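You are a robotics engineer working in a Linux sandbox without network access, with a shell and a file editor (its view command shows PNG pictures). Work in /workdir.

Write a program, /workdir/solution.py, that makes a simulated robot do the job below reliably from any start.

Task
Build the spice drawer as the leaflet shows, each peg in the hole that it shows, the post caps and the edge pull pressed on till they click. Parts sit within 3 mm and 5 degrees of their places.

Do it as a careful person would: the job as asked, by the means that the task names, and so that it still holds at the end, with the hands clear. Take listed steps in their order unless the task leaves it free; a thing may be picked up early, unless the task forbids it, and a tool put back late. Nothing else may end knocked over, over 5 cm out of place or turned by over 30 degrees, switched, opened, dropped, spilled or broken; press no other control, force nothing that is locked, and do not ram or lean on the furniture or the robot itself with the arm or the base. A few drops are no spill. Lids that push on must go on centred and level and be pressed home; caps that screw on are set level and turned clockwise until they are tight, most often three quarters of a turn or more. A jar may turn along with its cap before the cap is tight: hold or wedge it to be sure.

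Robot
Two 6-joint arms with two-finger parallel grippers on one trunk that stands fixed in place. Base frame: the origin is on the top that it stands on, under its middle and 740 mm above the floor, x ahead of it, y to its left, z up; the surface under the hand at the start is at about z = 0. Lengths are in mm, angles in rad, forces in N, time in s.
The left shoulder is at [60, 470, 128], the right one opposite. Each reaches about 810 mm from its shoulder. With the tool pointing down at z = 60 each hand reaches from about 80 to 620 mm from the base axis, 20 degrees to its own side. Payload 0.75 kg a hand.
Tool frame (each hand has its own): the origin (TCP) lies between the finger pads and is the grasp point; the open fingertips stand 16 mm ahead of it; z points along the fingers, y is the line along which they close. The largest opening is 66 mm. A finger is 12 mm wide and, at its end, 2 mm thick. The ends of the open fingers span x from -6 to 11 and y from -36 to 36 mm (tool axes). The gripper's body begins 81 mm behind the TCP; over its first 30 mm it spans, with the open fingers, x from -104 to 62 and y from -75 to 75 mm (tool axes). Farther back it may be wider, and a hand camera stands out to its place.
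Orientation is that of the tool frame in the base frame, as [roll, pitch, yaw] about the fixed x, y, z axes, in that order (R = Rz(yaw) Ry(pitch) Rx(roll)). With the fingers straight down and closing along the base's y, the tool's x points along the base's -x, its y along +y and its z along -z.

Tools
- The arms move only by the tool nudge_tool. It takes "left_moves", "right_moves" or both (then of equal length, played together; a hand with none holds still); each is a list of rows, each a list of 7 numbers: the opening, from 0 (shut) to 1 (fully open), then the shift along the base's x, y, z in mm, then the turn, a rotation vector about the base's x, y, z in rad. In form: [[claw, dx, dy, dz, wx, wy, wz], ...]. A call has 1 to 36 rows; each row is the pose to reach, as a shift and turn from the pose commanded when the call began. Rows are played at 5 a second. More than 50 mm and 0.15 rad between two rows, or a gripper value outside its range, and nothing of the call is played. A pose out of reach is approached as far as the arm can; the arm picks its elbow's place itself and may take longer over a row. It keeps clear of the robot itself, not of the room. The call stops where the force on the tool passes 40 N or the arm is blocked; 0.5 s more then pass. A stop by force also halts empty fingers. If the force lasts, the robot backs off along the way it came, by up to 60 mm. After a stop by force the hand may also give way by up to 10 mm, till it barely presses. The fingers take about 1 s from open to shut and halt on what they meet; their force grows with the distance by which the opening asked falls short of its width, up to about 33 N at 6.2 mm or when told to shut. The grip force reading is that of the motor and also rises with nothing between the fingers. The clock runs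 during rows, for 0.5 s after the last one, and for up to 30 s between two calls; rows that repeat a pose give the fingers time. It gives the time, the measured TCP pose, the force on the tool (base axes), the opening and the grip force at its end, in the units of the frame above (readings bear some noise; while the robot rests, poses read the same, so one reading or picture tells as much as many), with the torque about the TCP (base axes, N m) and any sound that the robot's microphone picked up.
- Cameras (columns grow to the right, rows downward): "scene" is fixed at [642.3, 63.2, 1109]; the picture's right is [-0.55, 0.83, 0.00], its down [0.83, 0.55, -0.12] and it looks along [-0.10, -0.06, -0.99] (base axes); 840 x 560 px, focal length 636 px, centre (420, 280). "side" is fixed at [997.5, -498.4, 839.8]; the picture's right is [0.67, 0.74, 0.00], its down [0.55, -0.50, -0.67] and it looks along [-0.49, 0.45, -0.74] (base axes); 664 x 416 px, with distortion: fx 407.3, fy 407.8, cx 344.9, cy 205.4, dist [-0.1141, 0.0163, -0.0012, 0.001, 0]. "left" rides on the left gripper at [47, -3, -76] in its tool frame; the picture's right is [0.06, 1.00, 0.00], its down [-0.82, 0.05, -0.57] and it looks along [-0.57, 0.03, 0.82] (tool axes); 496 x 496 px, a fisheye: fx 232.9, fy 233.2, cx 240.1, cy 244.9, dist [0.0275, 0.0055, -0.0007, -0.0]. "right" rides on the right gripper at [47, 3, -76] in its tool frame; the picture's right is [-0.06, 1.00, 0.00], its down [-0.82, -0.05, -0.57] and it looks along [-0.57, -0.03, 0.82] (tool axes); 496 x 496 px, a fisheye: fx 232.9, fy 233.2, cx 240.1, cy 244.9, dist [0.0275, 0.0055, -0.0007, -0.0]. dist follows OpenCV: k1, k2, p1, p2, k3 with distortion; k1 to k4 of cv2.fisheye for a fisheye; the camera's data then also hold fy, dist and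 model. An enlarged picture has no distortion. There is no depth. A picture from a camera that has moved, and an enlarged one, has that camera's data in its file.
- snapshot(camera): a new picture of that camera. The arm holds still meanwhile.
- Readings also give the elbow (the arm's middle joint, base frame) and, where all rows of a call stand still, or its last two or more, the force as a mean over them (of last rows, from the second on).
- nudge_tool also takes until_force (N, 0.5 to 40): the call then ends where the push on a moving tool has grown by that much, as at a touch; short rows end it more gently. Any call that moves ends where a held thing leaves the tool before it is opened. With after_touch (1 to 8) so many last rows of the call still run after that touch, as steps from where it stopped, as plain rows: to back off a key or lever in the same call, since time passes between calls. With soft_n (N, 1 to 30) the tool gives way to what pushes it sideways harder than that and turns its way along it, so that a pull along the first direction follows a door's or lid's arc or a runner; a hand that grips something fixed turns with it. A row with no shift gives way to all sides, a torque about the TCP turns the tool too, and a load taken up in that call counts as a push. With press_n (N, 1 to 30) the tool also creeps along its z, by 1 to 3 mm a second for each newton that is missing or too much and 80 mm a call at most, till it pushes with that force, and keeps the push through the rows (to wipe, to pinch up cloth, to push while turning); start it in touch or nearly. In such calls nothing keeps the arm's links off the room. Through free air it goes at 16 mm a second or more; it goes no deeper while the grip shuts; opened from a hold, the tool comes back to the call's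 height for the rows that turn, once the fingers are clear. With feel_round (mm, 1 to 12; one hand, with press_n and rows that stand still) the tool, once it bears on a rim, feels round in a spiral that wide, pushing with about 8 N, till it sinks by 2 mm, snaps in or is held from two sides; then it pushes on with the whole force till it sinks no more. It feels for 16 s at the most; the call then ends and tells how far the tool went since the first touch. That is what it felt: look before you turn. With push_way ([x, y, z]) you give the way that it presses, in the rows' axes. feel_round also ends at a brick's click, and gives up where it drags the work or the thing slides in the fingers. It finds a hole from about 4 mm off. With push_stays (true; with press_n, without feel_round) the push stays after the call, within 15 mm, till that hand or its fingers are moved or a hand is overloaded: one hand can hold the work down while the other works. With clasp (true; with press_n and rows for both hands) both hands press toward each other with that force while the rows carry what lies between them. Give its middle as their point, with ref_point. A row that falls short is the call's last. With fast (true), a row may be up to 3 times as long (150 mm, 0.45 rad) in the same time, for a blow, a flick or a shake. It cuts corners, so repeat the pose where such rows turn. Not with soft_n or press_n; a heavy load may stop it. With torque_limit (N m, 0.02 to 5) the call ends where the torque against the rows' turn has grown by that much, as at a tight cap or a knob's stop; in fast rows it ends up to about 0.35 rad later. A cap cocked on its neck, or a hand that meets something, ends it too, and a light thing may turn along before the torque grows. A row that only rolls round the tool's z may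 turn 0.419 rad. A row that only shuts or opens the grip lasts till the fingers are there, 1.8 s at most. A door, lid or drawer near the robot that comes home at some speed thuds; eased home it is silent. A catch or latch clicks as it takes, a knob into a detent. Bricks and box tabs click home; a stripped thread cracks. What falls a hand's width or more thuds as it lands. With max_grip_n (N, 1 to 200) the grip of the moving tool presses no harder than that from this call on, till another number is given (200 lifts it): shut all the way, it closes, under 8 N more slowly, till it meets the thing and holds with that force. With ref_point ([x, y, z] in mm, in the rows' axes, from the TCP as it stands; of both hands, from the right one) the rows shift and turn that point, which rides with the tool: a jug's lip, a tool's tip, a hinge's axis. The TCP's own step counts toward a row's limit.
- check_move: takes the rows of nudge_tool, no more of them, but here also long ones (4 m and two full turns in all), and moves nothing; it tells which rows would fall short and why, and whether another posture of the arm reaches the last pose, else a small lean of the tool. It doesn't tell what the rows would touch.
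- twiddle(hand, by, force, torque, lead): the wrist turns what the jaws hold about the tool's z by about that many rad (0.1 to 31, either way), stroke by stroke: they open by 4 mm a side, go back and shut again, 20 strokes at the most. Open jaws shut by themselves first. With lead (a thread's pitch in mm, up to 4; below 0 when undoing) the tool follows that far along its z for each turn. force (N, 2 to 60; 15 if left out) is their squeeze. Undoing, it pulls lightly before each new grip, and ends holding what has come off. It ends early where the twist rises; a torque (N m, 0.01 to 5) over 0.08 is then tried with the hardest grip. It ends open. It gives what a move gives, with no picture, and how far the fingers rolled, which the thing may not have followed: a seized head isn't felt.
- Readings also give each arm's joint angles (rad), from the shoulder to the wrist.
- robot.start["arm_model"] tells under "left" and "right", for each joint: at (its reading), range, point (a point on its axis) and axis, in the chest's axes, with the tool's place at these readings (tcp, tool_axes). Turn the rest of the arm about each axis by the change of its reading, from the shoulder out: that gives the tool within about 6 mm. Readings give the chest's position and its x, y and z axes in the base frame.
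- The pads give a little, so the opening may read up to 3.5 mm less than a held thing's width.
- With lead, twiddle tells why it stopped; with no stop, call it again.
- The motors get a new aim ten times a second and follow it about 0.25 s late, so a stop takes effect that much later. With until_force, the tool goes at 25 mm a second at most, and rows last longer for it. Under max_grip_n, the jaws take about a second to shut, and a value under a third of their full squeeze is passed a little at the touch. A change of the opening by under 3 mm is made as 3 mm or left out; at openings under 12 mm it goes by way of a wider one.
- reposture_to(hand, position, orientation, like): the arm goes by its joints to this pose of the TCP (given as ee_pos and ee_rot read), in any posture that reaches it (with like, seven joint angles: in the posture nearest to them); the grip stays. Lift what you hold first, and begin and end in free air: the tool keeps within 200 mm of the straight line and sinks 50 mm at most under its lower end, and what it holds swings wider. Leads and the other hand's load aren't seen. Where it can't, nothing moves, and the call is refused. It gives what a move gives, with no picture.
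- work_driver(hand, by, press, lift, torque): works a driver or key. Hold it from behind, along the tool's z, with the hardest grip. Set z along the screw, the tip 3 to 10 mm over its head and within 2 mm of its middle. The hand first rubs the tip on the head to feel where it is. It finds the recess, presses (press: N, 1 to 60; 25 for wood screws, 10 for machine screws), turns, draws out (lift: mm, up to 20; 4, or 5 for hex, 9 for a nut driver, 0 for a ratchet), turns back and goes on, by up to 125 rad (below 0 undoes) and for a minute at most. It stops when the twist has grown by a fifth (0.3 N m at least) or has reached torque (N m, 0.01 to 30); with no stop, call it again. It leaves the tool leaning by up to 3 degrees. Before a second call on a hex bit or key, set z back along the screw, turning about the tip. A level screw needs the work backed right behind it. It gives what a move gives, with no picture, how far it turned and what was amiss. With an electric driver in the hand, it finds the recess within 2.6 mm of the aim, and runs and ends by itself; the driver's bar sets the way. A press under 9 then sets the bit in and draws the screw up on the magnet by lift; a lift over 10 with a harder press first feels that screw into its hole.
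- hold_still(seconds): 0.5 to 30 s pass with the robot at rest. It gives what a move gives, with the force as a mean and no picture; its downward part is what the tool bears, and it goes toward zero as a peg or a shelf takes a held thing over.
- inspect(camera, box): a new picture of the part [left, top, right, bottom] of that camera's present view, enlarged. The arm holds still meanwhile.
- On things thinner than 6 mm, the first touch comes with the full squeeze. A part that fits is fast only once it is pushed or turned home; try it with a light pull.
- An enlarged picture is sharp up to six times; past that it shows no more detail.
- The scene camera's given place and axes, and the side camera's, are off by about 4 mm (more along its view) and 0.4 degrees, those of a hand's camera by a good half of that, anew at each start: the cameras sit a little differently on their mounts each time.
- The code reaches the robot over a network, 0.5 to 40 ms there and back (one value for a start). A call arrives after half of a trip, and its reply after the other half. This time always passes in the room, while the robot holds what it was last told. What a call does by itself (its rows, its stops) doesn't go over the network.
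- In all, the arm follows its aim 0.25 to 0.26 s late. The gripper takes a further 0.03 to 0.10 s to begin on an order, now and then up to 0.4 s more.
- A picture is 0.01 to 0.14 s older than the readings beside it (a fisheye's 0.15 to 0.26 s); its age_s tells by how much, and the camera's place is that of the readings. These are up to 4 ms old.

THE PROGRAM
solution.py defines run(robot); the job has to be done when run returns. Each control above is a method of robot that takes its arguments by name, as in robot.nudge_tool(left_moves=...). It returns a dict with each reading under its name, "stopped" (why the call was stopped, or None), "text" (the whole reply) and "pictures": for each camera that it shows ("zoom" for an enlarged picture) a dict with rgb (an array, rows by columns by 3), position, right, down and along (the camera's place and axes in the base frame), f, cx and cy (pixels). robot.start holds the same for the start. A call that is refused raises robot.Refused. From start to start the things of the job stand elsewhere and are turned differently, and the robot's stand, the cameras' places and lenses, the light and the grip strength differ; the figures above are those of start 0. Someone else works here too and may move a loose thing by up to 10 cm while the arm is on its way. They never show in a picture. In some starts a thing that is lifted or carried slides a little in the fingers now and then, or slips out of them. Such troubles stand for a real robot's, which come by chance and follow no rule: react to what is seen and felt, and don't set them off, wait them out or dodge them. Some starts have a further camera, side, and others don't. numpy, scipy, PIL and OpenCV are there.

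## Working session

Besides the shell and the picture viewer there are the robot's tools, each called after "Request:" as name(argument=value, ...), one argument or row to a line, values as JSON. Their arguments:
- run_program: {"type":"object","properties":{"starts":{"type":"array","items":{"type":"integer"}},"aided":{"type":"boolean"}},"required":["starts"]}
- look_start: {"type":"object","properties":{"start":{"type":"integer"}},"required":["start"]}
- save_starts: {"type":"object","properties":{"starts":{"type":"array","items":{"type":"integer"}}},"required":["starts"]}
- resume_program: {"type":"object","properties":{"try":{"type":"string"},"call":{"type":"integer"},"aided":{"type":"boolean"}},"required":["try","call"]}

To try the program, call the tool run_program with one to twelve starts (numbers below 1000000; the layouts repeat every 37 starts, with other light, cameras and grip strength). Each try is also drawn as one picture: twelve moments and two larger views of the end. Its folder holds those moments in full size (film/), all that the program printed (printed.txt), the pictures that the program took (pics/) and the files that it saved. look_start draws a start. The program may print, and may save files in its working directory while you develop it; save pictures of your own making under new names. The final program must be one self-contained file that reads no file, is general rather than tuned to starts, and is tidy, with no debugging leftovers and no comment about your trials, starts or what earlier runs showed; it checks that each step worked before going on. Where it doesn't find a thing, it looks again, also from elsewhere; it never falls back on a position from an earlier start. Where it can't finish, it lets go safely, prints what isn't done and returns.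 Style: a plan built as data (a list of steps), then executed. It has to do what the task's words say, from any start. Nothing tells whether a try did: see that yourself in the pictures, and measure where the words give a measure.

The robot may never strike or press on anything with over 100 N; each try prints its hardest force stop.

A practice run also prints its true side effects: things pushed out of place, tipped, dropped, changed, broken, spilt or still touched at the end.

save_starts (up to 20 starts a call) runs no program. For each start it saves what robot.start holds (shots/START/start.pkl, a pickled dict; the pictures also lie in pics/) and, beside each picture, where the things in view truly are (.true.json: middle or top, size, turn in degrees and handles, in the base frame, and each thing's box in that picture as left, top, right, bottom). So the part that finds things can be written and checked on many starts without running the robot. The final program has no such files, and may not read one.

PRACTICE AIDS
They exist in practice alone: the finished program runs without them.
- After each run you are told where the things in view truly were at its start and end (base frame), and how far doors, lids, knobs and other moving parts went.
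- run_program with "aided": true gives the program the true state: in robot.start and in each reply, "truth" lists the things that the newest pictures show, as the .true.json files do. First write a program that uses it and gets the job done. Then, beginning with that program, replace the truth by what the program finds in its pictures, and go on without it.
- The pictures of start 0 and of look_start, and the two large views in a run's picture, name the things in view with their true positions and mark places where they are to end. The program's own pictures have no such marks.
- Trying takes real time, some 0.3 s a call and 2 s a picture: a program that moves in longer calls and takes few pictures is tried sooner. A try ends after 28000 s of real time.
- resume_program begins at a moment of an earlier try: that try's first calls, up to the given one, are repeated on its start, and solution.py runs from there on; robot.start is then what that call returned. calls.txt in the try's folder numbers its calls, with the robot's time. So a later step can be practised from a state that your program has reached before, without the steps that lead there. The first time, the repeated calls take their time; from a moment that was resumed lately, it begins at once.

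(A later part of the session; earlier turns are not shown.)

```bash
cd /workdir && cat src/fit.py src/find.py
```

```text
# ---------------------------------------------------------------- fitting shapes to pictures

class Body:
    """A shape or a camera at a pose, which is in the frame of its carrier if it rides with a camera.
    sigma, if given, frees the pose in a fit: its spread along and about the axes of pivot."""

    def __init__(self, shape, T, sigma=None, used=True, pivot=SAME, carrier=None):
        self.shape, self.T, self.used, self.pivot, self.carrier = shape, squared_up(T), used, squared_up(pivot), carrier
        self.sigma = None if sigma is None else np.r_[sigma[:3], np.array(sigma[3:]) * DEG]
        self.score, self.count, self.spread = 0.0, 0, None

    @property
    def placed(self):
        return self.T if self.carrier is None else self.carrier.T @ self.T

    def moved(self, d):
        return squared_up(self.T @ self.pivot @ small_pose(d) @ inv(self.pivot))

    def offset(self, start):
        return as_vector(inv(start @ self.pivot) @ self.T @ self.pivot)


class Sight:
    """Pictures, each with the body that stands for its camera, and the bodies in them."""

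    def __init__(self, views, bodies):
        self.views, self.bodies, self.cameras = views, bodies, list(dict.fromkeys(views.values()))

    @property
    def free(self):
        return [b for b in self.cameras + self.bodies if b.sigma is not None]

    def in_camera(self, body, view):
        return inv(self.views[view].T) @ body.placed

    def outline(self, body, view, spacing=4.0):
        """The body's edge points that this view should show, and their directions, in the body's frame."""
        C = self.in_camera(body, view)
        edges = body.shape.edges(inv(C)[:3, 3])
        X, D = apply(C, edges.points), edges.directions
        uv = view.project(X)
        along = norm(view.project(X + 0.5 * D @ C[:3, :3].T) - uv) * 2
        keep = view.inside(uv, 4) & (X[:, 2] > 10) & (along * norm(X) > 0.15 * view.f)
        keep &= (np.arange(len(X)) * 0.618034) % 1 < along * edges.spacing / spacing
        P, D, X = (edges.points + edges.inset)[keep], D[keep], X[keep]
        seen = np.ones(len(P), bool)
        for other in self.bodies:
            if seen.any():
                B = inv(self.in_camera(other, view))
                seen[seen] = ~other.shape.hides(B[:3, 3], apply(B, X[seen]))
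        return P[seen], D[seen]

    def normals(self, body, view, P, D):
        C = self.in_camera(body, view)
        X = apply(C, P)
        uv = view.project(X)
        t = view.project(X + 0.2 * D @ C[:3, :3].T) - uv
        t /= np.maximum(norm(t)[:, None], 1e-9)
        return X, uv, np.c_[-t[:, 1], t[:, 0]]

    @staticmethod
    def steps(view, uv, n, reach):
        """For each point the three clearest steps in colour across its edge: offsets in pixels and strengths."""
        s = np.arange(-reach - 2, reach + 2.1, 0.5 if reach < 5 else 1.0)
        t = np.c_[n[:, 1], -n[:, 0]]
        spots = uv[:, None, None] + s[None, :, None, None] * n[:, None, None] + np.array([-2, 0, 2])[None, None, :, None] * t[:, None, None]
        profile = sample(view.smooth(0.9), spots).mean(2)
        k = int(round(1 / (s[1] - s[0])))
        g = np.linalg.norm(profile[:, 2 * k:] - profile[:, :-2 * k], axis=2)
        a, b, c = g[:, :-2], g[:, 1:-1], g[:, 2:]
        peak = np.where((b > a) & (b >= c), b, 0)
        place = s[k + 1:-k - 1] + (s[1] - s[0]) * 0.5 * (a - c) / np.minimum(a - 2 * b + c, -1e-9) * (peak > 0)
        best = np.argsort(-peak, 1)[:, :3]
        return np.take_along_axis(place, best, 1), np.take_along_axis(peak, best, 1)

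    def matches(self, reach):
        """For each used body in each view: its edge points, their pixels and normals, and the steps near them."""
        for body, view in itertools.product([b for b in self.bodies if b.used], self.views):
            P, D = self.outline(body, view)
            if len(P):
                _, uv, n = self.normals(body, view, P, D)
                yield (body, view, P, uv, n) + self.steps(view, uv, n, reach)

    def refine(self, reaches=(10, 6, 3, 2), starts=None):
        """Moves the free poses till the edges lie on the steps in the pictures; gives the share that does."""
        free = self.free
        starts = starts or [b.T.copy() for b in free]
        slot = {b: slice(6 * i, 6 * i + 6) for i, b in enumerate(free)}
        prior = np.concatenate([1 / b.sigma ** 2 for b in free])
        for reach in reaches:
            matches = list(self.matches(reach))
            for width in (0.6 * reach, 0.45 * reach, 0.35 * reach):
                H = np.diag(prior)
                g = -prior * np.concatenate([b.offset(s) for b, s in zip(free, starts)])
                for body, view, P, uv, n, place, strength in matches:
                    X = apply(self.in_camera(body, view), P)
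                    now = view.project(X)
                    miss = place - ((now - uv) * n).sum(1)[:, None]
                    like = ramp(strength, FAINT, CLEAR) * (1 + np.minimum(strength, 0.3)) / (1 + (miss / width) ** 2) ** 2
                    pick = like.argmax(1)[:, None]
                    w, r = np.take_along_axis(like, pick, 1)[:, 0], np.take_along_axis(miss, pick, 1)[:, 0]
                    G = np.stack([((view.project(X + 0.05 * e) - now) * n).sum(1) / 0.05 for e in np.eye(3)], 1)
                    w /= (PIXEL_NOISE ** 2 + (SHAPE_NOISE * norm(G)) ** 2) * (3 + len(P) / INDEPENDENT_EDGES)
                    J = np.zeros((len(P), len(prior)))
                    for mover, sign in ((body, 1), (body.carrier, 1), (self.views[view], -1)):
                        if mover in slot:
                            F = self.in_camera(mover, view) @ mover.pivot
                            A = sign * G @ F[:3, :3]
                            J[:, slot[mover]] += np.c_[A, np.cross(apply(inv(F), X), A)]
                    H += (J.T * w) @ J
                    g += (J.T * w) @ r
                step = np.linalg.solve(H, g)
                for b in free:
                    b.T = b.moved(step[slot[b]])
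        for b in free:
            b.spread = np.linalg.inv(H)[slot[b], slot[b]]
        return self.rate()

    def rate(self):
        """Gives each body the share of its edge points that lie on a step, and returns that share over all.
        Cameras that show a fair number of points count alike."""
        tally = np.zeros((len(self.bodies), len(self.cameras), 2))
        for body, view, P, _, _, place, strength in self.matches(3):
            hits = (ramp(strength, FAINT, CLEAR) * np.exp(-(place / 1.5) ** 2)).max(1)
            tally[self.bodies.index(body), self.cameras.index(self.views[view])] += hits.sum(), len(P)

        def share(hits, counts):
            return (hits / np.maximum(counts, 100)).sum() / max(np.minimum(counts / 100, 1).sum(), 1e-9)

        for body, (hits, counts) in zip(self.bodies, tally.transpose(0, 2, 1)):
            body.score, body.count = share(hits, counts), counts.sum()
        return share(*tally.sum(0).T)

    def search(self, mover, offsets, views, bodies, slack=2, keep=3):
        """The few poses of mover, out of many offsets from its pose, at which the bodies' edges lie best on the pictures'."""
        score, flows = np.zeros(len(offsets)), []
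        for view in views:
            X, _, n = map(np.vstack, zip(*[self.normals(body, view, *self.outline(body, view, 6.0)) for body in bodies]))
            if len(X) < 8:
                continue
            some = np.linspace(0, len(X) - 1, min(len(X), 260)).astype(int)
            bins, maps = np.round(np.arctan2(n[some, 1], n[some, 0]) / (np.pi / 8)).astype(int) % 8, edge_maps(view, slack)
            F = self.in_camera(mover, view) @ mover.pivot
            moves = pose(offsets[:, :3], Rotation.from_rotvec(offsets[:, 3:]).as_matrix())
            moves = F @ (inv(moves) if mover is self.views[view] else moves) @ inv(F)
            pixels = np.concatenate([view.project(X[some] @ M[:, :3, :3].transpose(0, 2, 1) + M[:, None, :3, 3]).round().astype(np.int32)
                                     for M in np.array_split(moves, 1 + len(moves) // 1500)])
            value = maps[bins, np.clip(pixels[..., 1], 0, view.height - 1), np.clip(pixels[..., 0], 0, view.width - 1)]
            score += np.where(view.inside(pixels), value, 0.15).sum(1)
            flows.append(pixels[:, ::10])
        if not flows:
            return []
        score *= 1 - 0.08 * ((offsets / np.maximum(np.abs(offsets).max(0), 1e-9)) ** 2).max(1)
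        found, flows = [], np.concatenate(flows, 1)
        for i in np.argsort(-score)[:300]:
            if len(found) < keep and all(np.abs(flows[i] - flows[j]).max() > 3 * slack + 2 for j in found):
                found.append(i)
        return [mover.moved(offsets[i]) for i in found]

    def best_of(self, mover, poses, reaches=(8, 4, 2)):
        """Refines from each of the poses for mover and keeps the likeliest outcome; gives its share of edges on steps."""
        free = self.free
        starts, best = [b.T.copy() for b in free], None
        for T in poses or [mover.T]:
            for b, s in zip(free, starts):
                b.T = s.copy()
            mover.T = T.copy()
            merit = self.refine(reaches, starts) - 0.02 * sum(np.log1p((b.offset(s) / b.sigma) ** 2).sum() for b, s in zip(free, starts))
            if best is None or merit > best[0]:
                best = merit, [(b.T, b.spread) for b in free]
        for b, (T, spread) in zip(free, best[1]):
            b.T, b.spread = T, spread
        return self.rate()

    def only(self, mover, bodies, poses):
        """As best_of, but freeing the mover alone and going by these bodies alone; its own pose is tried too."""
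        everything = self.cameras + self.bodies
        before = [(b.sigma, b.used) for b in everything]
        for b in everything:
            b.sigma, b.used = b.sigma if b is mover else None, b in bodies
        share = self.best_of(mover, poses + [mover.T], (6, 3, 2))
        for b, state in zip(everything, before):
            b.sigma, b.used = state
        return share


FAINT, CLEAR, PIXEL_NOISE, SHAPE_NOISE, INDEPENDENT_EDGES = 0.02, 0.07, 0.5, 0.12, 10


def edge_maps(view, slack):
    """For eight directions, how clear an edge facing that way is within slack pixels of each pixel."""
    key = ("edges", slack)
    if key not in view.cache:
        image = view.smooth(1.1)
        gx, gy = cv2.Sobel(image, cv2.CV_32F, 1, 0, ksize=1), cv2.Sobel(image, cv2.CV_32F, 0, 1, ksize=1)
        xx, xy, yy = (gx * gx).sum(2), (gx * gy).sum(2), (gy * gy).sum(2)
        disc = cv2.getStructuringElement(cv2.MORPH_ELLIPSE, (2 * slack + 1, 2 * slack + 1))
        maps = []
        for a in np.arange(8) * np.pi / 8:
            c, s = np.float32(np.cos(a)), np.float32(np.sin(a))
            across = np.sqrt(np.maximum(c * c * xx + 2 * c * s * xy + s * s * yy, 0))
            along = np.sqrt(np.maximum(s * s * xx - 2 * c * s * xy + c * c * yy, 0))
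            clear = np.clip((across - 2 * along - FAINT) / (1.5 * CLEAR), 0, 1)
            maps.append(cv2.GaussianBlur(cv2.dilate(clear, disc), (0, 0), 0.4 * slack + 0.3))
        view.cache[key] = np.array(maps)
    return view.cache[key]


def offset_grid(*axes):
    """All offsets on a grid; each axis is 0 or (reach, step), in mm for the first three and degrees for the rest."""
    ticks = [np.zeros(1) if a == 0 else np.arange(-np.ceil(a[0] / a[1]), np.ceil(a[0] / a[1]) + 0.5) * a[1] for a in axes]
    return np.stack(np.meshgrid(*ticks), -1).reshape(-1, 6) * [1, 1, 1, DEG, DEG, DEG]


# ---------------------------------------------------------------- finding things in a whole picture

def likeness(tint, colour):
    """How much each pixel, with its tint taken against that of the drawer bottom, looks like a colour."""
    red, blue, light = tint[..., 0], tint[..., 1], tint[..., 2]
    shade = np.minimum(light, 0)
    if colour == "green":
        return ramp(-red, 0.3, 0.5)
    if colour == "oak":
        return ramp(red + 0.09 * shade, 0.02, 0.07) * ramp(light, -1.3, -0.9)
    if colour in ("yellow", "brass"):
        return ramp(0.13 * shade - blue, *((0.08, 0.16) if colour == "yellow" else (0.25, 0.4)))
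    plain = ramp(blue - red, 0.15, 0.3) * ramp(red, -0.4, -0.3)
    return plain if colour == "black" else plain * ramp(light, -1.3, -0.9)


def wood_tint(view, camera, board):
    P = [(x, y, 0) for x in range(-90, 91, 10) for y in range(-110, 111, 10)]
    uv = view.project(apply(inv(camera) @ board, P))
    return np.median(sample(view.tint, uv[view.inside(uv)]), 0)


def paint(canvas, view, camera, shape, T, origin=(0, 0), value=1):
    for hull in shape.hulls:
        X = apply(inv(camera) @ T, hull)
        if X[:, 2].min() > 1:
            uv = np.clip(view.project(X) - origin, -2e4, 2e4)
            cv2.fillConvexPoly(canvas, np.round(cv2.convexHull(uv.astype(np.float32)) * 16).astype(np.int32), value, shift=4)
    return canvas


def without_long_patches(view, camera, like, most):
    """Leaves out the patches that reach farther than most across the table, such as tape on the floor."""
    _, patches, boxes, _ = cv2.connectedComponentsWithStats((like > 0.3).astype(np.uint8))
    long = [norm(view.on_level(camera, b[:2], 0) - view.on_level(camera, b[:2] + b[2:4], 0)) > most for b in boxes]
    return like * ~np.array(long)[patches]


def spot(view, camera, like, shape, stances, keep=6, step=110.0, level=lambda place: 0.0):
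    """The poses, best first, at which the shape's silhouette covers what looks like it and its surroundings don't."""
    margin = max(view.width, view.height)
    like = np.pad(like.astype(np.float32) - 0.3, margin)
    found, back = [], inv(camera)
    for seed in [np.array([x, y, 0.0]) for x in np.arange(150, 760, step) for y in np.arange(-605, 610, step)]:
        X = apply(back, seed + apply(stances[0], shape.middle) * UP)
        if X[2] < 40 or not view.inside(view.project(X), -20):
            continue
        scale = view.f / np.linalg.norm(X)
        reach, rim = int(0.65 * step * scale) + 2, int(4 * scale) + 2
        for stance in stances:
            T = shifted(stance, seed - apply(stance, shape.middle) * [1, 1, 0])
            uv = view.project(apply(back @ T, shape.corners))
            low, high = np.floor(uv.min(0)).astype(int) - rim - 1, np.ceil(uv.max(0)).astype(int) + rim + 2
            a, b = low - reach + margin, high + reach + margin
            if a.min() < 0 or b[0] > like.shape[1] or b[1] > like.shape[0]:
                continue
            window = like[a[1]:b[1], a[0]:b[0]]
            inner = paint(np.zeros((high - low)[::-1], np.uint8), view, camera, shape, T, low)
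            if (window > 0.2).sum() < 0.25 * inner.sum():
                continue
            outer = cv2.dilate(inner, np.ones((2 * rim + 1,) * 2, np.uint8)) - inner
            match = cv2.matchTemplate(window, (inner / max(inner.sum(), 1) - outer / max(outer.sum(), 1)).astype(np.float32), cv2.TM_CCORR)
            _, score, _, peak = cv2.minMaxLoc(match)
            middle = apply(T, shape.middle)
            pixel = view.project(apply(back, middle)) + peak - reach
            floor = level(view.on_level(camera, pixel, middle[2]))
            found.append((score, shifted(T, view.on_level(camera, pixel, middle[2] + floor) - middle)))
    chosen = []
    for score, T in sorted(found, key=lambda f: -f[0]):
        if all(np.abs(apply(T, shape.corners) - apply(other, shape.corners)).max() > 25 for _, other in chosen):
            chosen.append((score, T))
            if len(chosen) == keep:
                break
    return chosen


def turned(rests, degrees):
    return [rot_z(a * DEG) @ rest for rest in rests for a in degrees]


def spot_board(view, camera):
    """The rough pose of the drawer bottom, from its pattern of holes."""
    xs, ys = np.arange(50, 900, 2.0), np.arange(-600, 600, 2.0)
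    plan, seen = plan_view(view, camera, SAME, xs, ys, BOARD_TOP)
    grey = np.log(plan.sum(2, dtype=np.float32) + 60)
    darker = cv2.morphologyEx(grey, cv2.MORPH_BLACKHAT, cv2.getStructuringElement(cv2.MORPH_ELLIPSE, (11, 11)))
    spots = np.clip(cv2.GaussianBlur(darker, (0, 0), 1.0), 0, 0.35) * seen
    between = [(x + 22, y) for x, y in HOLES] + [(x, y - 17) for x, y in HOLES]
    marks = [(x, y, 1.0) for x, y in HOLES] + [(x, y, 1.5) for x, y in SOCKETS] + [(x, y, -0.6) for x, y in between]
    best, m = (-1.0, None), 90
    for yaw in np.arange(-60, 61, 1.5) * DEG:
        score = np.zeros((len(xs) - 2 * m, len(ys) - 2 * m), np.float32)
        for x, y, weight in marks:
            i, j = np.round(rot_z(yaw)[:2, :2] @ [x, y] / 2).astype(int) + m
            score += weight * spots[i:i + score.shape[0], j:j + score.shape[1]]
        i, j = np.unravel_index(score.argmax(), score.shape)
        if score[i, j] > best[0]:
            best = score[i, j], at(xs[i + m], ys[j + m], BOARD_TOP, yaw / DEG)
    return best[1]


def read_drawing(view, camera, leaflet):
    """The holes in which the leaflet's view from above shows pegs, or None if it can't be made out."""
    step, scale = 0.3, 0.264
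    sheet = leaflet @ rot_y(np.pi / 2)
    downs, acrosses = np.arange(-120, 20, step), np.arange(40, 220, step)
    flat = np.log(plan_view(view, camera, sheet, downs, acrosses)[0].astype(np.float32) + 4)
    light = cv2.blur(flat.mean(2), (13, 13))
    offsets = np.round(np.array(SOCKETS) * scale / step).astype(int)
    m = np.abs(offsets).max() + 10
    darkest = np.max([light[m + i:i - m, m + j:j - m] for i, j in offsets], 0)
    middle = np.array(np.unravel_index(darkest.argmin(), darkest.shape)) + m
    caps = []
    for i, j in middle + offsets:
        near = cv2.blur(flat.mean(2), (19, 19))[i - 9:i + 10, j - 9:j + 10]
        caps.append(np.array(np.unravel_index(near.argmin(), near.shape)) + [i - 9, j - 9])
    warp = cv2.getPerspectiveTransform(np.float32(SOCKETS), np.float32(caps))
    cells = cv2.perspectiveTransform(np.float32([HOLES]), warp)[0]
    green = sample(cv2.GaussianBlur(flat[..., 1] - flat[..., 0], (0, 0), 2.5), cells[:, ::-1])
    order = np.argsort(-green)
    if green[order[3]] - green[order[4]] < 0.15:
        return None
    return [HOLES[i] for i in sorted(order[:4])]
```

```bash
cd /workdir && cat src/plan.py src/arm.py
```

```text
# ---------------------------------------------------------------- choosing grips and hand-overs

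PICK_SPREAD, PASS_SPREAD, RELEASE_SPREAD = 20.0, 17.0, 9.0
STAND_OFF, LIFT, HAND_OVER_COST = 45.0, 32.0, 2.5


@dataclass
class Grips:
    """Grips of one hand on a part: tool poses in the part's frame, widths and costs."""
    arm: object
    G: np.ndarray
    width: np.ndarray
    cost: np.ndarray

    def __getitem__(self, some):
        return Grips(self.arm, self.G[some], self.width[some], self.cost[some])

    def sample(self, count):
        """The best few and an even spread of the others that can be used."""
        order = np.argsort(self.cost)[:np.isfinite(self.cost).sum()]
        return self[order[np.unique((np.linspace(0, 1, count) ** 1.5 * (len(order) - 1)).astype(int))] if len(order) else order]


@dataclass
class Route:
    """The grips by which a part travels, and its poses where one hand passes it to the next."""
    cost: float
    grips: list
    meetings: list


def reach_cost(arm, tools, rise):
    """The worst awkwardness at a grip, backed off from it, and lifted with the part."""
    return np.max([awkwardness(arm.posture(T)) for T in (tools, tools @ at(0, 0, -STAND_OFF), shifted(tools, UP * rise))], 0)


def tightness(tools, widths, spread, obstacles):
    """A cost for how near the hand comes to the obstacles on its way to a grip; infinite if it touches."""
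    room = np.full(len(tools), 8.0)
    for width, back in itertools.product(np.unique(widths), (0, 0.4, 1)):
        some = (widths == width) & (room > 1)
        if some.any():
            hand = hand_blocks(min(66, width + spread), width).at(tools[some] @ at(0, 0, -back * STAND_OFF))
            room[some] = np.minimum(room[some], hand.clearance(obstacles, 8.0))
    return np.where(room > 1, 1.5 * ramp(room, 8, 1) ** 2, np.inf)


def access_cost(arm, tools, width, rise, spread, obstacles):
    """What it costs a hand to work at each of the tool poses."""
    cost, width = np.full(tools.shape[:-2], np.inf), np.broadcast_to(width, tools.shape[:-2])
    some = tools[..., 2, 2] < 0.1
    cost[some] = reach_cost(arm, tools[some], rise)
    some = np.isfinite(cost)
    cost[some] += tightness(tools[some], width[some], spread, obstacles)
    some = np.isfinite(cost)
    cost[some] += 2 / np.maximum(ramp(link_blocks(arm.shoulder, arm.posture(tools[some])).clearance(obstacles, 20.0), 4, 20), 1e-9) - 2
    return np.where(cost < 50, cost, np.inf)


def grips_at(arm, kind, T, rise, spread, obstacles, extra=0.0):
    """All of a hand's grips on a part at T: one row for each turn that leaves the part the same."""
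    G, width, weakness = kind.grips
    G = kind.turns[:, None] @ G
    return Grips(arm, G, np.broadcast_to(width, G.shape[:2]), access_cost(arm, T @ G, width, rise, spread, obstacles) + weakness + extra)


def meeting_tools(arm):
    """Poses over the middle of the table at which a hand can comfortably hold a part out."""
    grid = np.meshgrid((370, 430, 490), (-70, 0, 70), (200, 250), np.arange(-135, 16, 15) * DEG * arm.side,
                       np.arange(0, 1.7, 0.2), np.arange(-150, 151, 30) * DEG)
    x, y, z, heading, pitch, roll = (a.ravel() for a in grid)
    tools = tool_pose(np.c_[x, y, z], heading, pitch) @ rot_z(roll)
    cost = reach_cost(arm, tools, 0) + (z - 200) / 500
    return tools[cost < 1.2], cost[cost < 1.2]


def fitting_pairs(givers, takers, count):
    """For the cheapest givers' grips, the best of the takers' that can hold the part at the same time: a cost and two indices."""
    depths, radii = np.array([12, 2, -15, -45, -95, -150]), np.array([5, 7, 9, 14, 25, 35])
    spines = [g.G[:, None, :3, 3] + depths[:, None] * g.G[:, None, :3, 2] for g in (givers, takers)]
    cost = givers.cost[:, None] + takers.cost
    for i, j in itertools.product(range(len(depths)), repeat=2):
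        cost[norm(spines[0][:, None, i] - spines[1][:, j]) < radii[i] + radii[j]] = np.inf
    giving, taking = (hand_blocks(g.width.max() + spread, g.width.min(), 3.0) for g, spread in ((givers, RELEASE_SPREAD), (takers, PASS_SPREAD)))
    best, partner = np.full(len(cost), np.inf), np.zeros(len(cost), int)
    for _ in range(40):
        cost[cost >= np.minimum(best[:, None], np.sort(best)[:count][-1])] = np.inf
        a, b = np.unravel_index(np.argsort(cost, None)[:min(800, np.isfinite(cost).sum())], cost.shape)
        if not len(a):
            break
        between = inv(givers.G[a]) @ takers.G[b]
        room = taking.at(between).clearance(giving)
        some = room > 2.5
        for T in (between @ at(0, 0, -30), at(0, 0, 30) @ between):
            room[some] = np.minimum(room[some], taking.at(T[some]).clearance(giving))
        for i, j, total in zip(a, b, np.where(room > 2.5, cost[a, b] + 2 * ramp(room, 10, 2.5) ** 2, np.inf)):
            if total < best[i]:
                best[i], partner[i] = total, j
        cost[a, b] = np.inf
    return [(best[i], i, partner[i]) for i in np.argsort(best)[:count] if np.isfinite(best[i])]


def hand_overs(kind, givers, tails, obstacles, count=30):
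    """Routes that begin with one of the givers' grips and go on, by a hand-over, with one of the tails."""
    if not len(givers.G) or not tails:
        return []
    takers = Grips(givers.arm.other, *map(np.array, zip(*[(r.grips[0].G, r.grips[0].width, r.cost) for r in tails])))
    tools, ease = meeting_tools(givers.arm)
    routes = []
    for cost, i, j in fitting_pairs(givers, takers, count):
        parts = tools @ inv(givers.G[i])
        total = ease + reach_cost(takers.arm, parts @ takers.G[j], 0)
        best = np.argsort(total)[:60:4]
        sides = [Blocks.joined([hand_blocks(g.width + PASS_SPREAD).at(parts[best] @ g.G @ at(0, 0, -back)) for back in (0, STAND_OFF)]
                               + [link_blocks(g.arm.shoulder, g.arm.posture(parts[best] @ g.G))]) for g in (givers[i], takers[j])]
        room = Blocks.joined(sides + [kind.shape.blocks.at(parts[best])]).clearance(obstacles, 25.0)
        best = best[(room >= 25) & np.isfinite(total[best])]
        if len(best):
            routes.append(Route(cost + total[best[0]] + HAND_OVER_COST, [givers[i]] + tails[j].grips, [parts[best[0]]] + tails[j].meetings))
    return routes


def best_route(kind, direct, givers, ends, obstacles, most=3):
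    """The cheapest of the direct routes and those with hand-overs from the givers' grips to each arm's ends (as grips_at gives them)."""
    routes, tails, turns = [Route(np.inf, [], [])] + direct, {}, kind.turns[::max(1, len(kind.turns) // 8)]
    for arm in ends:
        last = Grips(arm, *kind.grips[:2], ends[arm].cost.min(0)).sample(220)
        tails[arm] = [Route(cost, [Grips(arm, T @ G, width, cost)], []) for T in turns for G, width, cost in zip(last.G, last.width, last.cost)]
    for more in reversed(range(most)):
        for grips in givers:
            least = grips.cost.min(initial=np.inf) + min([r.cost for r in tails[grips.arm.other]], default=np.inf) + HAND_OVER_COST
            if least < min(r.cost for r in routes):
                routes += hand_overs(kind, grips, tails[grips.arm.other], obstacles)
        if not more or np.isfinite(min(r.cost for r in routes)):
            break
        tails = {arm: hand_overs(kind, Grips(arm, *kind.grips).sample(120), tails[arm.other], obstacles, 120) for arm in ends}
    return min(routes, key=lambda r: r.cost)


def route_from_rest(kind, T, ends, obstacles, most):
    """The cheapest route for a part that rests at T."""
    direct, givers = [], []
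    for arm in ends:
        starts = grips_at(arm, kind, T, LIFT, PICK_SPREAD, obstacles)
        first = starts[starts.cost.argmin(0), np.arange(starts.cost.shape[1])]
        total = first.cost + ends[arm].cost.min(0)
        direct.append(Route(total.min(), [first[total.argmin()]], []))
        givers.append(first.sample(220))
    return best_route(kind, direct, givers, ends, obstacles, most)


# ---------------------------------------------------------------- the arms

class Trouble(Exception):
    """A move or a check that didn't come out as it should."""


class Snag(Trouble):
    """A part that is still in the hand hasn't gone into its place."""


class NoWay(Trouble):
    """No arm can bring a part to its place as things stand."""


class Link:
    """The robot's controls, with the latest readings."""

    def __init__(self, robot):
        self.robot, self.now, self.clicks = robot, dict(robot.start), 0
        self.lenses = {camera: View(camera, picture) for camera, picture in robot.start["pictures"].items()}

    def call(self, name, **arguments):
        try:
            reply = getattr(self.robot, name)(**arguments)
        except self.robot.Refused as refusal:
            raise Trouble(f"{name} was refused: {refusal}") from None
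        self.now.update(reply)
        self.clicks += sum(line.startswith("heard") and ("snap" in line or "click" in line) for line in reply["text"].splitlines())
        called(name, arguments, reply)  #dev
        return reply

    def picture(self, camera):
        return View(camera, self.call("snapshot", camera=camera)["pictures"][camera])

    def close_up(self, camera, T, points, most=6.0):
        """An enlarged picture of the points, from the camera at T."""
        frame = self.lenses[camera].box_round(T, points, most)
        return View(camera, self.call("inspect", camera=camera, box=[int(round(b)) for b in frame])["pictures"]["zoom"])


class Arm:
    """One arm. Poses given to it are true ones: it learns how its readings err, and allows for its joints' sag and friction."""

    ERROR_SPREAD = np.r_[np.array([1.5, 1.0, 1.0, 3, 3, 4]) * DEG, 10, 10, 3, 0.4, 0.4, 0.6, np.full(3, 0.25 * DEG)]
    # In mrad: a joint's sag and friction, as a constant and for each metre of the hand's lever about it.
    SAG = np.array([[0, -6.6, 0, 0, 0, 0], [0, 55.6, 31.1, 132, 95, 0]])
    FRICTION = np.array([[5.2, 0, 7.8, 1.5, 1.4, 4.2], [0, 26.5, 0, 0, 0, 0]])
    STIFFNESS = np.array([43.0, 265.0, 227.0, 78.0, 37.0, 10.0]) * 1e3

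    def __init__(self, link, hand):
        self.link, self.hand, self.side, self.base, self.other = link, hand, SIDE[hand], SHOULDER[hand], None
        self.mount = inv(self.read_pose()) @ link.lenses[hand].T
        self.error, self.sightings, self.bias = np.zeros(15), [], SAME
        self.aim, self.meant, self.aim_known = self.read_joints(), self.read_joints(), False
        self.trim, self.lead, self.push, self.claw = np.zeros(6), np.zeros(6), np.zeros(6), 1.0
        self.load, self.load_width, self.grasp = None, 0.0, SAME

    def reading(self, name):
        return self.link.now[f"{self.hand}_{name}"]

    def read_pose(self):
        return pose(self.reading("ee_pos"), Rotation.from_euler("xyz", self.reading("ee_rot")).as_matrix())

    def read_joints(self):
        return joints(self.base, self.read_pose())

    @property
    def width(self):
        return self.reading("width")

    @property
    def holds(self):
        return self.width > self.load_width - 4

    def modelled(self, read, error):
        return forward(self.base + error[6:9], read + error[:6])

    @property
    def shoulder(self):
        return self.base + self.error[6:9]

    def posture(self, T):
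        """The true joint angles with the tool at T."""
        return joints(self.shoulder, T)

    @property
    def T(self):
        """Where the tool truly is."""
        return self.bias @ self.modelled(self.read_joints(), self.error)

    @property
    def camera_in_tool(self):
        return self.mount @ small_pose(self.error[9:])

    @property
    def camera(self):
        return self.T @ self.camera_in_tool

    @property
    def shapes(self):
        """The hand and the links, each with its pose."""
        hand = Shape(finger_boxes(self.width + 1) + HAND_BODY, spacing=1e3)
        return [(hand, self.T), *zip(LINKS, link_poses(self.shoulder, self.read_joints() + self.error[:6]))]

    def joints_for(self, T):
        """What the joints read with the tool truly at T."""
        return self.posture(inv(self.bias) @ T) - self.error[:6]

    def learn(self, camera, spread):
        """Takes in where the camera was seen to be, and fits the errors of the readings anew."""
        floor = np.diag(np.r_[0.5, 0.5, 0.5, np.full(3, 0.12 * DEG)] ** 2)
        self.sightings.append((self.read_joints(), inv(camera), np.linalg.cholesky(np.linalg.inv(spread + floor)).T))
        read, back, weight = (np.array(column) for column in zip(*self.sightings))

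        def misses(error):
            D = back @ self.modelled(read, error) @ self.mount @ small_pose(error[9:])
            return np.einsum("nij,nj->ni", weight, np.c_[D[:, :3, 3], turn_vector(D[:, :3, :3])])

        for _ in range(2):
            r = misses(self.error)
            J = np.stack([(misses(self.error + d) - r) * 1e3 for d in np.diag(self.ERROR_SPREAD * 1e-3)], -1)
            w = 1 / (1 + (r ** 2).sum(1) / 20) if len(r) > 4 else np.ones(len(r))
            H = np.einsum("n,nij,nik->jk", w, J, J) + np.eye(15)
            g = np.einsum("n,nij,ni->j", w, J, r) + self.error / self.ERROR_SPREAD
            self.error = self.error - np.linalg.solve(H, g) * self.ERROR_SPREAD

    def correct(self, camera):
        """Makes up, for moves nearby, what is left between the model and where the camera was seen to be."""
        self.bias = squared_up(camera @ inv(self.modelled(self.read_joints(), self.error) @ self.camera_in_tool))

    def levers(self, q, force, point):
        """The torque in each joint of a force at a point of the tool."""
        return np.r_[force, np.cross(forward(self.base, q)[:3, :3] @ point, force)] @ jacobian(q)

    def slack(self, q):
        """How far weight pulls each joint past its aim, and how far friction lets it stand off from there."""
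        lever = self.levers(q, -UP, (0, 0, -130)) / 1000
        sag = (self.SAG[0] + self.SAG[1] * lever) / 1000 + self.trim
        if self.load:
            shape = self.load.kind.shape
            sag += self.levers(q, -UP * shape.weight, apply(self.load.local, shape.middle)) / self.STIFFNESS
        return sag, (self.FRICTION[0] + self.FRICTION[1] * np.abs(lever)) / 1000

    def rows(self, aims):
        start, poses = forward(self.base, self.aim), forward(self.base, np.array(aims))
        return np.c_[np.full(len(poses), self.claw), poses[:, :3, 3] - start[:3, 3], turn_vector(poses[:, :3, :3] @ start[:3, :3].T)].tolist()

    def lose_aim(self):
        """After a stop the robot takes the place where the arm stands for its aim."""
        self.aim, self.push, self.aim_known = self.read_joints(), np.zeros(6), False
        self.stand()

    def renew_aim(self):
        """In free air, gives the arm an aim that is known again."""
        if not self.aim_known:
            aim = self.read_joints() - self.slack(self.read_joints())[0]
            T = forward(self.base, aim)
            self.link.call("reposture_to", hand=self.hand, position=T[:3, 3].tolist(),
                           orientation=Rotation.from_matrix(T[:3, :3]).as_euler("xyz").tolist())
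            self.aim, self.aim_known = aim, True
            self.stand()

    def play(self, aims):
        return play(self.link, {self: aims})

    def aims_along(self, path, forces=(0, 0, 0), point=(0, 0, 0)):
        """Aims that lead each joint along the path by as much as friction holds it back, with a point of the tool pushing, eased in."""
        aims, before = [], self.push
        for i, (q, force) in enumerate(zip(path, np.broadcast_to(forces, (len(path), 3)))):
            sag, friction = self.slack(q)
            self.push = before + (self.levers(q, force, point) / self.STIFFNESS - before) * min(1, (i + 1) / min(4, len(path)))
            self.lead = np.clip(self.lead + 4 * (q - self.meant), -friction, friction)
            self.meant = q
            aims.append(np.clip(q + self.lead + self.push - sag, JOINT_LOW, JOINT_HIGH))
        return aims

    def line(self, poses, speed):
        """Joint angles, a row apart, along straight lines from where the arm is meant to be through the poses."""
        way = [self.bias @ self.modelled(self.meant, self.error)]
        for goal in poses:
            start = way[-1]
            distance, angle = gap(start, goal)
            count = int(max(1, np.ceil(distance / speed), np.ceil(angle / min(0.12, speed / 150))))
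            way += [blend(start, goal, (i + 1) / count) for i in range(count)]
        return self.joints_for(np.array(way[1:]))

    def glide(self, path):
        """Follows joint angles through free air, and trims the sag by where the arm comes to rest."""
        aims = self.aims_along(path)
        if not self.play(aims + aims[-1:]):
            raise Trouble(f"the {self.hand} arm met something")
        miss = self.read_joints() - self.meant
        missed(self, miss)  #dev
        if norm((jacobian(self.meant) @ miss)[:3]) > 18:
            self.lose_aim()
            raise Trouble(f"the {self.hand} arm fell short")
        self.trim = 0.9 * self.trim + 0.2 * np.clip(miss, -0.01, 0.01)
        self.stand()

    def stand(self):
        """Takes the place where the arm stands for the one that is meant."""
        self.meant = self.read_joints()
        sag, friction = self.slack(self.meant)
        self.lead = np.clip(self.aim - self.push + sag - self.meant, -friction, friction)

    def go(self, *poses, speed=25.0):
        self.glide(self.line(poses, speed))

    def swing(self, *postures):
        """Goes through the joint angles, straight in joint space and easing at each."""
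        path = [self.meant]
        for q in postures:
            count = int(np.abs((q - path[-1]) * [1, 1, 0.8, 0.6, 0.6, 0.6]).max() / 0.06) + 3
            path += list(path[-1] + (q - path[-1]) * (1 - np.cos(np.linspace(0, np.pi, count + 1)[1:, None])) / 2)
        self.glide(path[1:])

    def bear(self, poses, force, point, speed=3.0):
        """Goes through poses with a point of the tool pushing by a force; says whether it ran to the end."""
        path = list(self.line(poses, speed))
        return self.play(self.aims_along(path + path[-1:] * max(1, 4 - len(path)), force, point))

    def give(self, point):
        """The matrix that tells how far a point of the tool gives to a force."""
        J = np.array([self.levers(self.meant, axis, point) for axis in np.eye(3)])
        return J / self.STIFFNESS @ J.T

    def slack_aims(self):
        """Aims that take the strain off the arm where it stands."""
        self.stand()
        self.lead = np.zeros(6)
        return self.aims_along([self.meant] * 4)

    def relax(self):
        self.play(self.slack_aims())

    def grip(self, width, rows=1):
        self.claw = min(1.0, width / 66)
        self.play([self.aim] * rows)


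def play(link, aims):
    """Sends the arms' joint aims together, a row for each and more where they lie far apart; says whether all were played."""
    arms, steps = list(aims), []
    way = np.array([[arm.aim, *aims[arm]] for arm in arms]).transpose(1, 0, 2)
    for last, aim in zip(way, way[1:]):
        distance, angle = np.max([gap(forward(arm.base, a), forward(arm.base, b)) for arm, a, b in zip(arms, last, aim)], 0)
        steps += list(np.linspace(last, aim, int(max(distance / 42, angle / 0.13)) + 2)[1:])
    for first in range(0, len(steps), 36):
        batch = dict(zip(arms, np.transpose(steps[first:first + 36], (1, 0, 2))))
        stopped = link.call("nudge_tool", **{arm.hand + "_moves": arm.rows(batch[arm]) for arm in arms})["stopped"]
        for arm in arms:
            arm.aim = batch[arm][-1]
            if stopped:
                arm.lose_aim()
        if stopped:
            return False
    return True
```

```bash
cd /workdir && cat src/cell.py
```

```text
# ---------------------------------------------------------------- the robot among its things

TABLE = Blocks.of(box(-300, 1000, -1000, 1000, -100, 0))
ROBOT_FRAME = Blocks.of([box(-80, 90, -70, 70, 0, 1200)] + [square(half, 0, top, 60, 470 * side) for side in (-1, 1) for half, top in ((112, 45), (68, 175))])
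PARKED = {hand: joints(SHOULDER[hand], tool_pose((300, 500 * side, 320), 0, 0.1)) for hand, side in SIDE.items()}
STANDING, LEANING, EDGE_ON = (4, 4, 0.4, 1.0, 0.3, 3), (3, 3, 0.4, 2, 2, 3), (1, 4, 0.4, 1.0, 0.3, 3)
HELD = (4, 0.8, 4, 0.8, 4, 0.8)
CAMERA_OFF = offset_grid((3, 3), (3, 3), 0, (2.5, 0.5), (2.5, 0.5), (1, 1))
GONE, SEEN, WELL_SEEN = 0.3, 0.45, 0.7


class Thing:
    """A part or a fixture. Its pose is kept in the frame of the thing or arm that holds it."""

    def __init__(self, kind, T, holder=None):
        self.kind, self.fitted, self.score = kind, False, WELL_SEEN
        self.put(T, holder)

    def put(self, T, holder=None):
        self.holder, self.local = holder, squared_up(T if holder is None else inv(holder.T) @ T)

    @property
    def T(self):
        return self.local if self.holder is None else self.holder.T @ self.local

    @property
    def corners(self):
        return apply(self.T, self.kind.shape.corners)

    @property
    def pivot(self):
        """The frame in which it is apt to shift: between the pads if held, else under its middle, with z as upright as may be."""
        if isinstance(self.holder, Arm):
            return inv(self.local) @ PAD_MIDDLE @ rot_y(np.arctan2(*self.holder.T[2, [0, 2]]))
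        return SAME if self.T[2, 2] > 0.9 else inv(self.T) @ pose(apply(self.T, self.kind.shape.middle))


class Cell:
    """The arms, the cameras, and what is known of the things on the table."""

    def __init__(self, robot):
        self.link = Link(robot)
        self.arms = left, right = [Arm(self.link, hand) for hand in SIDE]
        left.other, right.other = right, left
        self.scene = self.link.lenses["scene"].T
        self.things, self.board, self.home, self.wood, self.last_views = [], None, None, {}, []
        self.random = np.random.default_rng(0)

    def add(self, kind, T, holder=None):
        self.things.append(Thing(kind, T, holder))
        return self.things[-1]

    def forget(self, part):
        part.fitted = False
        self.things.remove(part)

    @property
    def drawer(self):
        """The drawer bottom and all that is fitted to it."""
        return [t for t in self.things if t is self.board or t.fitted]

    @property
    def fixtures(self):
        return [t for t in self.things if t.kind in (BOTTOM_KIND, TRAY_KIND, RACK_KIND)]

    def on_board(self, part):
        return self.level(part.T[:3, 3]) == self.board.T[2, 3]

    def loose(self, kind):
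        return [t for t in self.things if t.kind is kind and not t.fitted]

    def lacks(self, kind):
        return sum(t.kind is kind for t in self.things) < STOCK.count(kind)

    def level(self, point, inset=0.0):
        """The height of the top under a point."""
        for fixture in self.fixtures:
            low, high = fixture.kind.shape.boxes[0]
            if (np.abs(apply(inv(fixture.T), point) - (low + high) / 2) < (high - low) / 2 - inset)[:2].all():
                return fixture.T[2, 3]
        return 0.0

    # ---- keeping clear

    def obstacles(self, *but):
        standing = [t for t in self.things if t not in but and not isinstance(t.holder, Arm)]
        return Blocks.joined([TABLE, ROBOT_FRAME] + [t.kind.shape.blocks.at(t.T, t.kind.margin) for t in standing])

    @staticmethod
    def bulk(arm, read):
        """The arm's links, hand and load with the joints at these readings."""
        tools = arm.modelled(read, arm.error)
        parts = [link_blocks(arm.shoulder, read + arm.error[:6]).at(SAME), hand_blocks(max(arm.width, 66 * arm.claw), margin=2).at(tools)]
        return Blocks.joined(parts + ([arm.load.kind.shape.blocks.at(tools @ arm.load.local)] if arm.load else []))

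    def travel(self, arm, goal):
        """Takes an arm to a tool pose, or to joint readings, by a way that keeps clear of everything."""
        arm.renew_aim()
        arm.stand()
        arm.bias = SAME
        start, goal = arm.meant, goal if goal.ndim == 1 else arm.joints_for(goal)
        fixed = Blocks.joined([self.obstacles(), self.bulk(arm.other, arm.other.read_joints())])
        ends = self.bulk(arm, np.array([start, goal]))
        tight = ends.clearance(fixed, 30.0)

        def shortfall(vias):
            stops = [start, *vias, goal]
            path = np.vstack([np.linspace(a, b, int(np.abs(b - a).max() / 0.04) + 2) for a, b in zip(stops, stops[1:])])
            if (path[:, 4] < min(0.25, start[4], goal[4])).any() or (path < JOINT_LOW).any() or (path > JOINT_HIGH).any():
                return np.inf
            away = norm(forward(arm.base, path)[:, None, :3, 3] - forward(arm.base, np.array([start, goal]))[:, :3, 3])
            wanted = np.minimum(22, (tight - 3 + 0.12 * away).min(1))
            return (wanted - self.bulk(arm, path).clearance(fixed, 22.0)).max()

        best = (np.inf, [])
        for vias in self.detours(arm, start, goal):
            best = min(best, (shortfall(vias), vias), key=lambda way: way[0])
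            if best[0] <= 0:
                break
        if best[0] > 0: log('  travel', arm.hand[0], goal, 'vias', len(best[1]), 'short %.1f' % best[0], tight)  #dev
        if best[0] > 6:
            raise Trouble(f"no clear way for the {arm.hand} arm")
        arm.swing(*best[1], goal)

    def travel_near(self, arm, poses):
        """Travels to the first of the tool poses that is within reach and well clear, or else to the clearest."""
        arm.bias = SAME
        read = arm.joints_for(np.array(poses))
        room = self.bulk(arm, read).clearance(self.obstacles(), 15.0)
        self.travel(arm, read[np.argmax(room - 100 * np.isinf(awkwardness(read + arm.error[:6])) - 100 * (read[:, 2] < 0.35))])

    def detours(self, arm, start, goal):
        """Lists of postures to pass on the way, the shortest first."""
        def raised(q, height):
            up = arm.joints_for(shifted(arm.modelled(q, arm.error), UP * height))
            return up if np.isfinite(awkwardness(up)) else q - [0, height / norm(forward(arm.base, q)[:2, 3] - arm.base[:2]), 0, 0, 0, 0]

        for first, last in sorted(itertools.product((0, 50, 100, 170), repeat=2), key=sum):
            yield [raised(q, height) for q, height in ((start, first), (goal, last)) if height]
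        for _ in range(150):
            first, last = self.random.choice((0, 30, 80, 150), 2)
            middle = start + (goal - start) * self.random.uniform(0.2, 0.8, 6) + self.random.normal([0, -0.3, 0.1, 0, 0, 0], 0.25)
            yield [raised(start, first), middle, raised(goal, last)]

    def back_off(self, arm):
        """Takes a hand straight out from among things: upward, or if empty along its fingers where that is clearer."""
        arm.stand()
        ways = []
        for way in [UP] + ([] if arm.load else [-arm.T[:3, 2]]):
            poses = shifted(arm.T, np.arange(0, 125, 8)[:, None] * way)
            read = arm.joints_for(poses)
            room = self.bulk(arm, read).clearance(self.obstacles(), 8.0)
            last = np.argmax(room - 100 * (read[:, 2] < min(0.45, read[0, 2])))
            ways.append((room[1:last + 1].min(initial=8.0), last, poses[last]))
        _, last, T = max(ways, key=lambda way: way[0])
        if last:
            arm.go(T, speed=6)

    def park(self, *arms):
        for arm in arms or self.arms:
            if np.abs(arm.read_joints() - PARKED[arm.hand]).max() > 0.1:
                self.travel(arm, PARKED[arm.hand])

    # ---- looking

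    def eye(self, camera):
        return next((arm.camera for arm in self.arms if arm.hand == camera), self.scene)

    def sight(self, views, free=(), used=(), sigma=None):
        """Sets up a fit of the free things (each with its spread) and, if sigma is given, the cameras, helped by the used things;
        all else only hides. Gives the sight, and the bodies of the things and of the cameras, these by their names."""
        cameras = {view.camera: Body(None, self.eye(view.camera), sigma) for view in views}

        def body(shape, T, holder, *more):
            carrier = cameras.get(holder.hand) if isinstance(holder, Arm) else None
            return Body(shape, T if carrier is None else inv(carrier.T) @ T, *more, carrier=carrier)

        things = {t: body(t.kind.shape, t.T, t.holder, free[t] if t in free else None, t in free or t in used, t.pivot) for t in self.things}
        robot = [body(shape, T, arm, None, False) for arm in self.arms for shape, T in arm.shapes]
        return Sight({view: cameras[view.camera] for view in views}, [*things.values(), *robot]), things | cameras

    def from_above(self, free):
        """Fits things in a close-up from the scene camera; gives their bodies, and leaves it to the caller to believe them."""
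        sight, bodies = self.sight([self.link.close_up("scene", self.scene, np.vstack([t.corners for t in free]))], free)
        sight.refine((10, 6, 3, 2))
        shown('above', sight, bodies, free, self)  #dev
        return bodies

    def from_hands(self, targets, free, used, offsets=None):
        """Fits things, and the cameras if there are used things to go by, in two pictures from each of the hands: a whole one and
        a close-up of its target points. The free things are first sought at the offsets. Gives the bodies."""
        pairs = [(self.link.picture(arm.hand), self.link.close_up(arm.hand, arm.camera, points, 3.0)) for arm, points in targets.items()]
        self.last_views = [view for pair in pairs for view in pair]
        dump(self, self.last_views, free, used, offsets)  #dev
        return self.fit_views(pairs, free, used, offsets)  #dev

    def fit_views(self, pairs, free, used, offsets):  #dev
        sight, bodies = self.sight(self.last_views, free, used, (2.5, 2.5, 2.5, 1, 1, 1) if used else None)
        biases = {bodies[arm.hand]: arm.bias for arm in self.arms if arm.hand in bodies}
        starts = [inv(biases.get(b, SAME)) @ b.T for b in sight.free]
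        scenery = [b for b in sight.bodies if b.used and b.carrier is None]
        for pair in pairs if used else ():
            camera = sight.views[pair[0]]
            Sight(dict.fromkeys(pair, camera), sight.bodies).only(camera, scenery, sight.search(camera, CAMERA_OFF, pair[:1], scenery))
        view, slack = (pairs[0][0], 2) if len(pairs) == 1 else (pairs[1][1], 3)
        for body in [bodies[t] for t in free if offsets is not None]:
            sight.only(body, [body], sight.search(body, offsets, [view], [body], slack, keep=4))
        sight.refine((4, 2), starts)
        shown('hand ' + ' '.join(pair[0].camera[0] for pair in pairs), sight, bodies, free, self)  #dev
        for group in ([t for t in used if t not in free], [t for t in used if t is self.board]):
            scores, counts = np.array([(bodies[t].score, bodies[t].count) for t in group]).reshape(-1, 2).T
            if counts.sum() > 80 and scores @ counts < SEEN * counts.sum():
                raise Trouble("things aren't where they were")
        return bodies

    def believe(self, bodies, things=()):
        """Takes over fitted poses: first those of the hands' cameras, then those of the things."""
        for arm in self.arms:
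            if arm.hand in bodies:
                arm.correct(bodies[arm.hand].T)
        for thing in things:
            thing.put(bodies[thing].placed, thing.holder)

    def watch(self, arm, poses):
        """Takes the other hand to where it sees an arm's load from the side as that goes through the poses, and is out of its way."""
        watcher, part = arm.other, arm.load
        watcher.grip(66)
        watcher.bias = SAME
        tools = poses @ inv(part.local)
        swept = [self.bulk(arm, q) for q in arm.joints_for(np.array([arm.T, *tools, tools[-1] @ at(0, 0, -STAND_OFF)]))]
        points = part.kind.shape.points[self.random.permutation(len(part.kind.shape.points))[:60]]
        points = np.array([apply(T, points) for T in poses])
        grid = np.meshgrid(np.arange(0, 360, 15) * DEG, np.arange(30, 81, 12) * DEG, np.arange(4) * np.pi / 2, (0, 0.25), (130, 170, 220, 280, 350))
        heading, pitch, roll, lean, distance = (a.ravel() for a in grid)
        eyes = tool_pose(points.mean((0, 1)), heading, pitch) @ rot_z(roll) @ pose(-distance[:, None] * UP)
        posts = eyes @ rot_y(lean) @ pose(-HAND_CAMERA)
        cost = awkwardness(watcher.posture(posts)) / 2 + 4 * (1 - np.abs(eyes[:, :3, 2] @ tools[0, :3, 1])) + distance / 150
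        posts, cost = posts[np.isfinite(cost)], cost[np.isfinite(cost)]
        room = self.bulk(watcher, watcher.joints_for(posts)).clearance(Blocks.joined([self.obstacles(), *swept]), 40.0)
        cost += 2 * ramp(room, 40, 18) + 100 * ramp(room, 18, -20)
        posts, cost = posts[np.argsort(cost)[:80]], np.sort(cost)[:80]
        standing = [(t.kind.shape, t.T) for t in self.things if not isinstance(t.holder, Arm)]
        screens = [Group(standing + [(arm.shapes[0][0], T)]) for T in tools]
        fingers, lens = watcher.shapes[0][0], self.link.lenses[watcher.hand]
        for (i, T), (screen, P) in itertools.product(enumerate(posts), zip(screens, points)):
            camera = T @ watcher.camera_in_tool
            hidden = screen.hides(camera[:3, 3], P) | fingers.hides(HAND_CAMERA, apply(inv(T), P))
            cost[i] += 6 * (hidden | ~lens.inside(lens.project(apply(inv(camera), P)), 25)).mean() / len(poses)
        log('  watch %.1f' % cost.min(), (posts[cost.argmin()] @ watcher.camera_in_tool)[:3, 3] - points.mean((0, 1)), 'y', tools[0, :3, 1])  #dev
        self.travel(watcher, posts[cost.argmin()])
```

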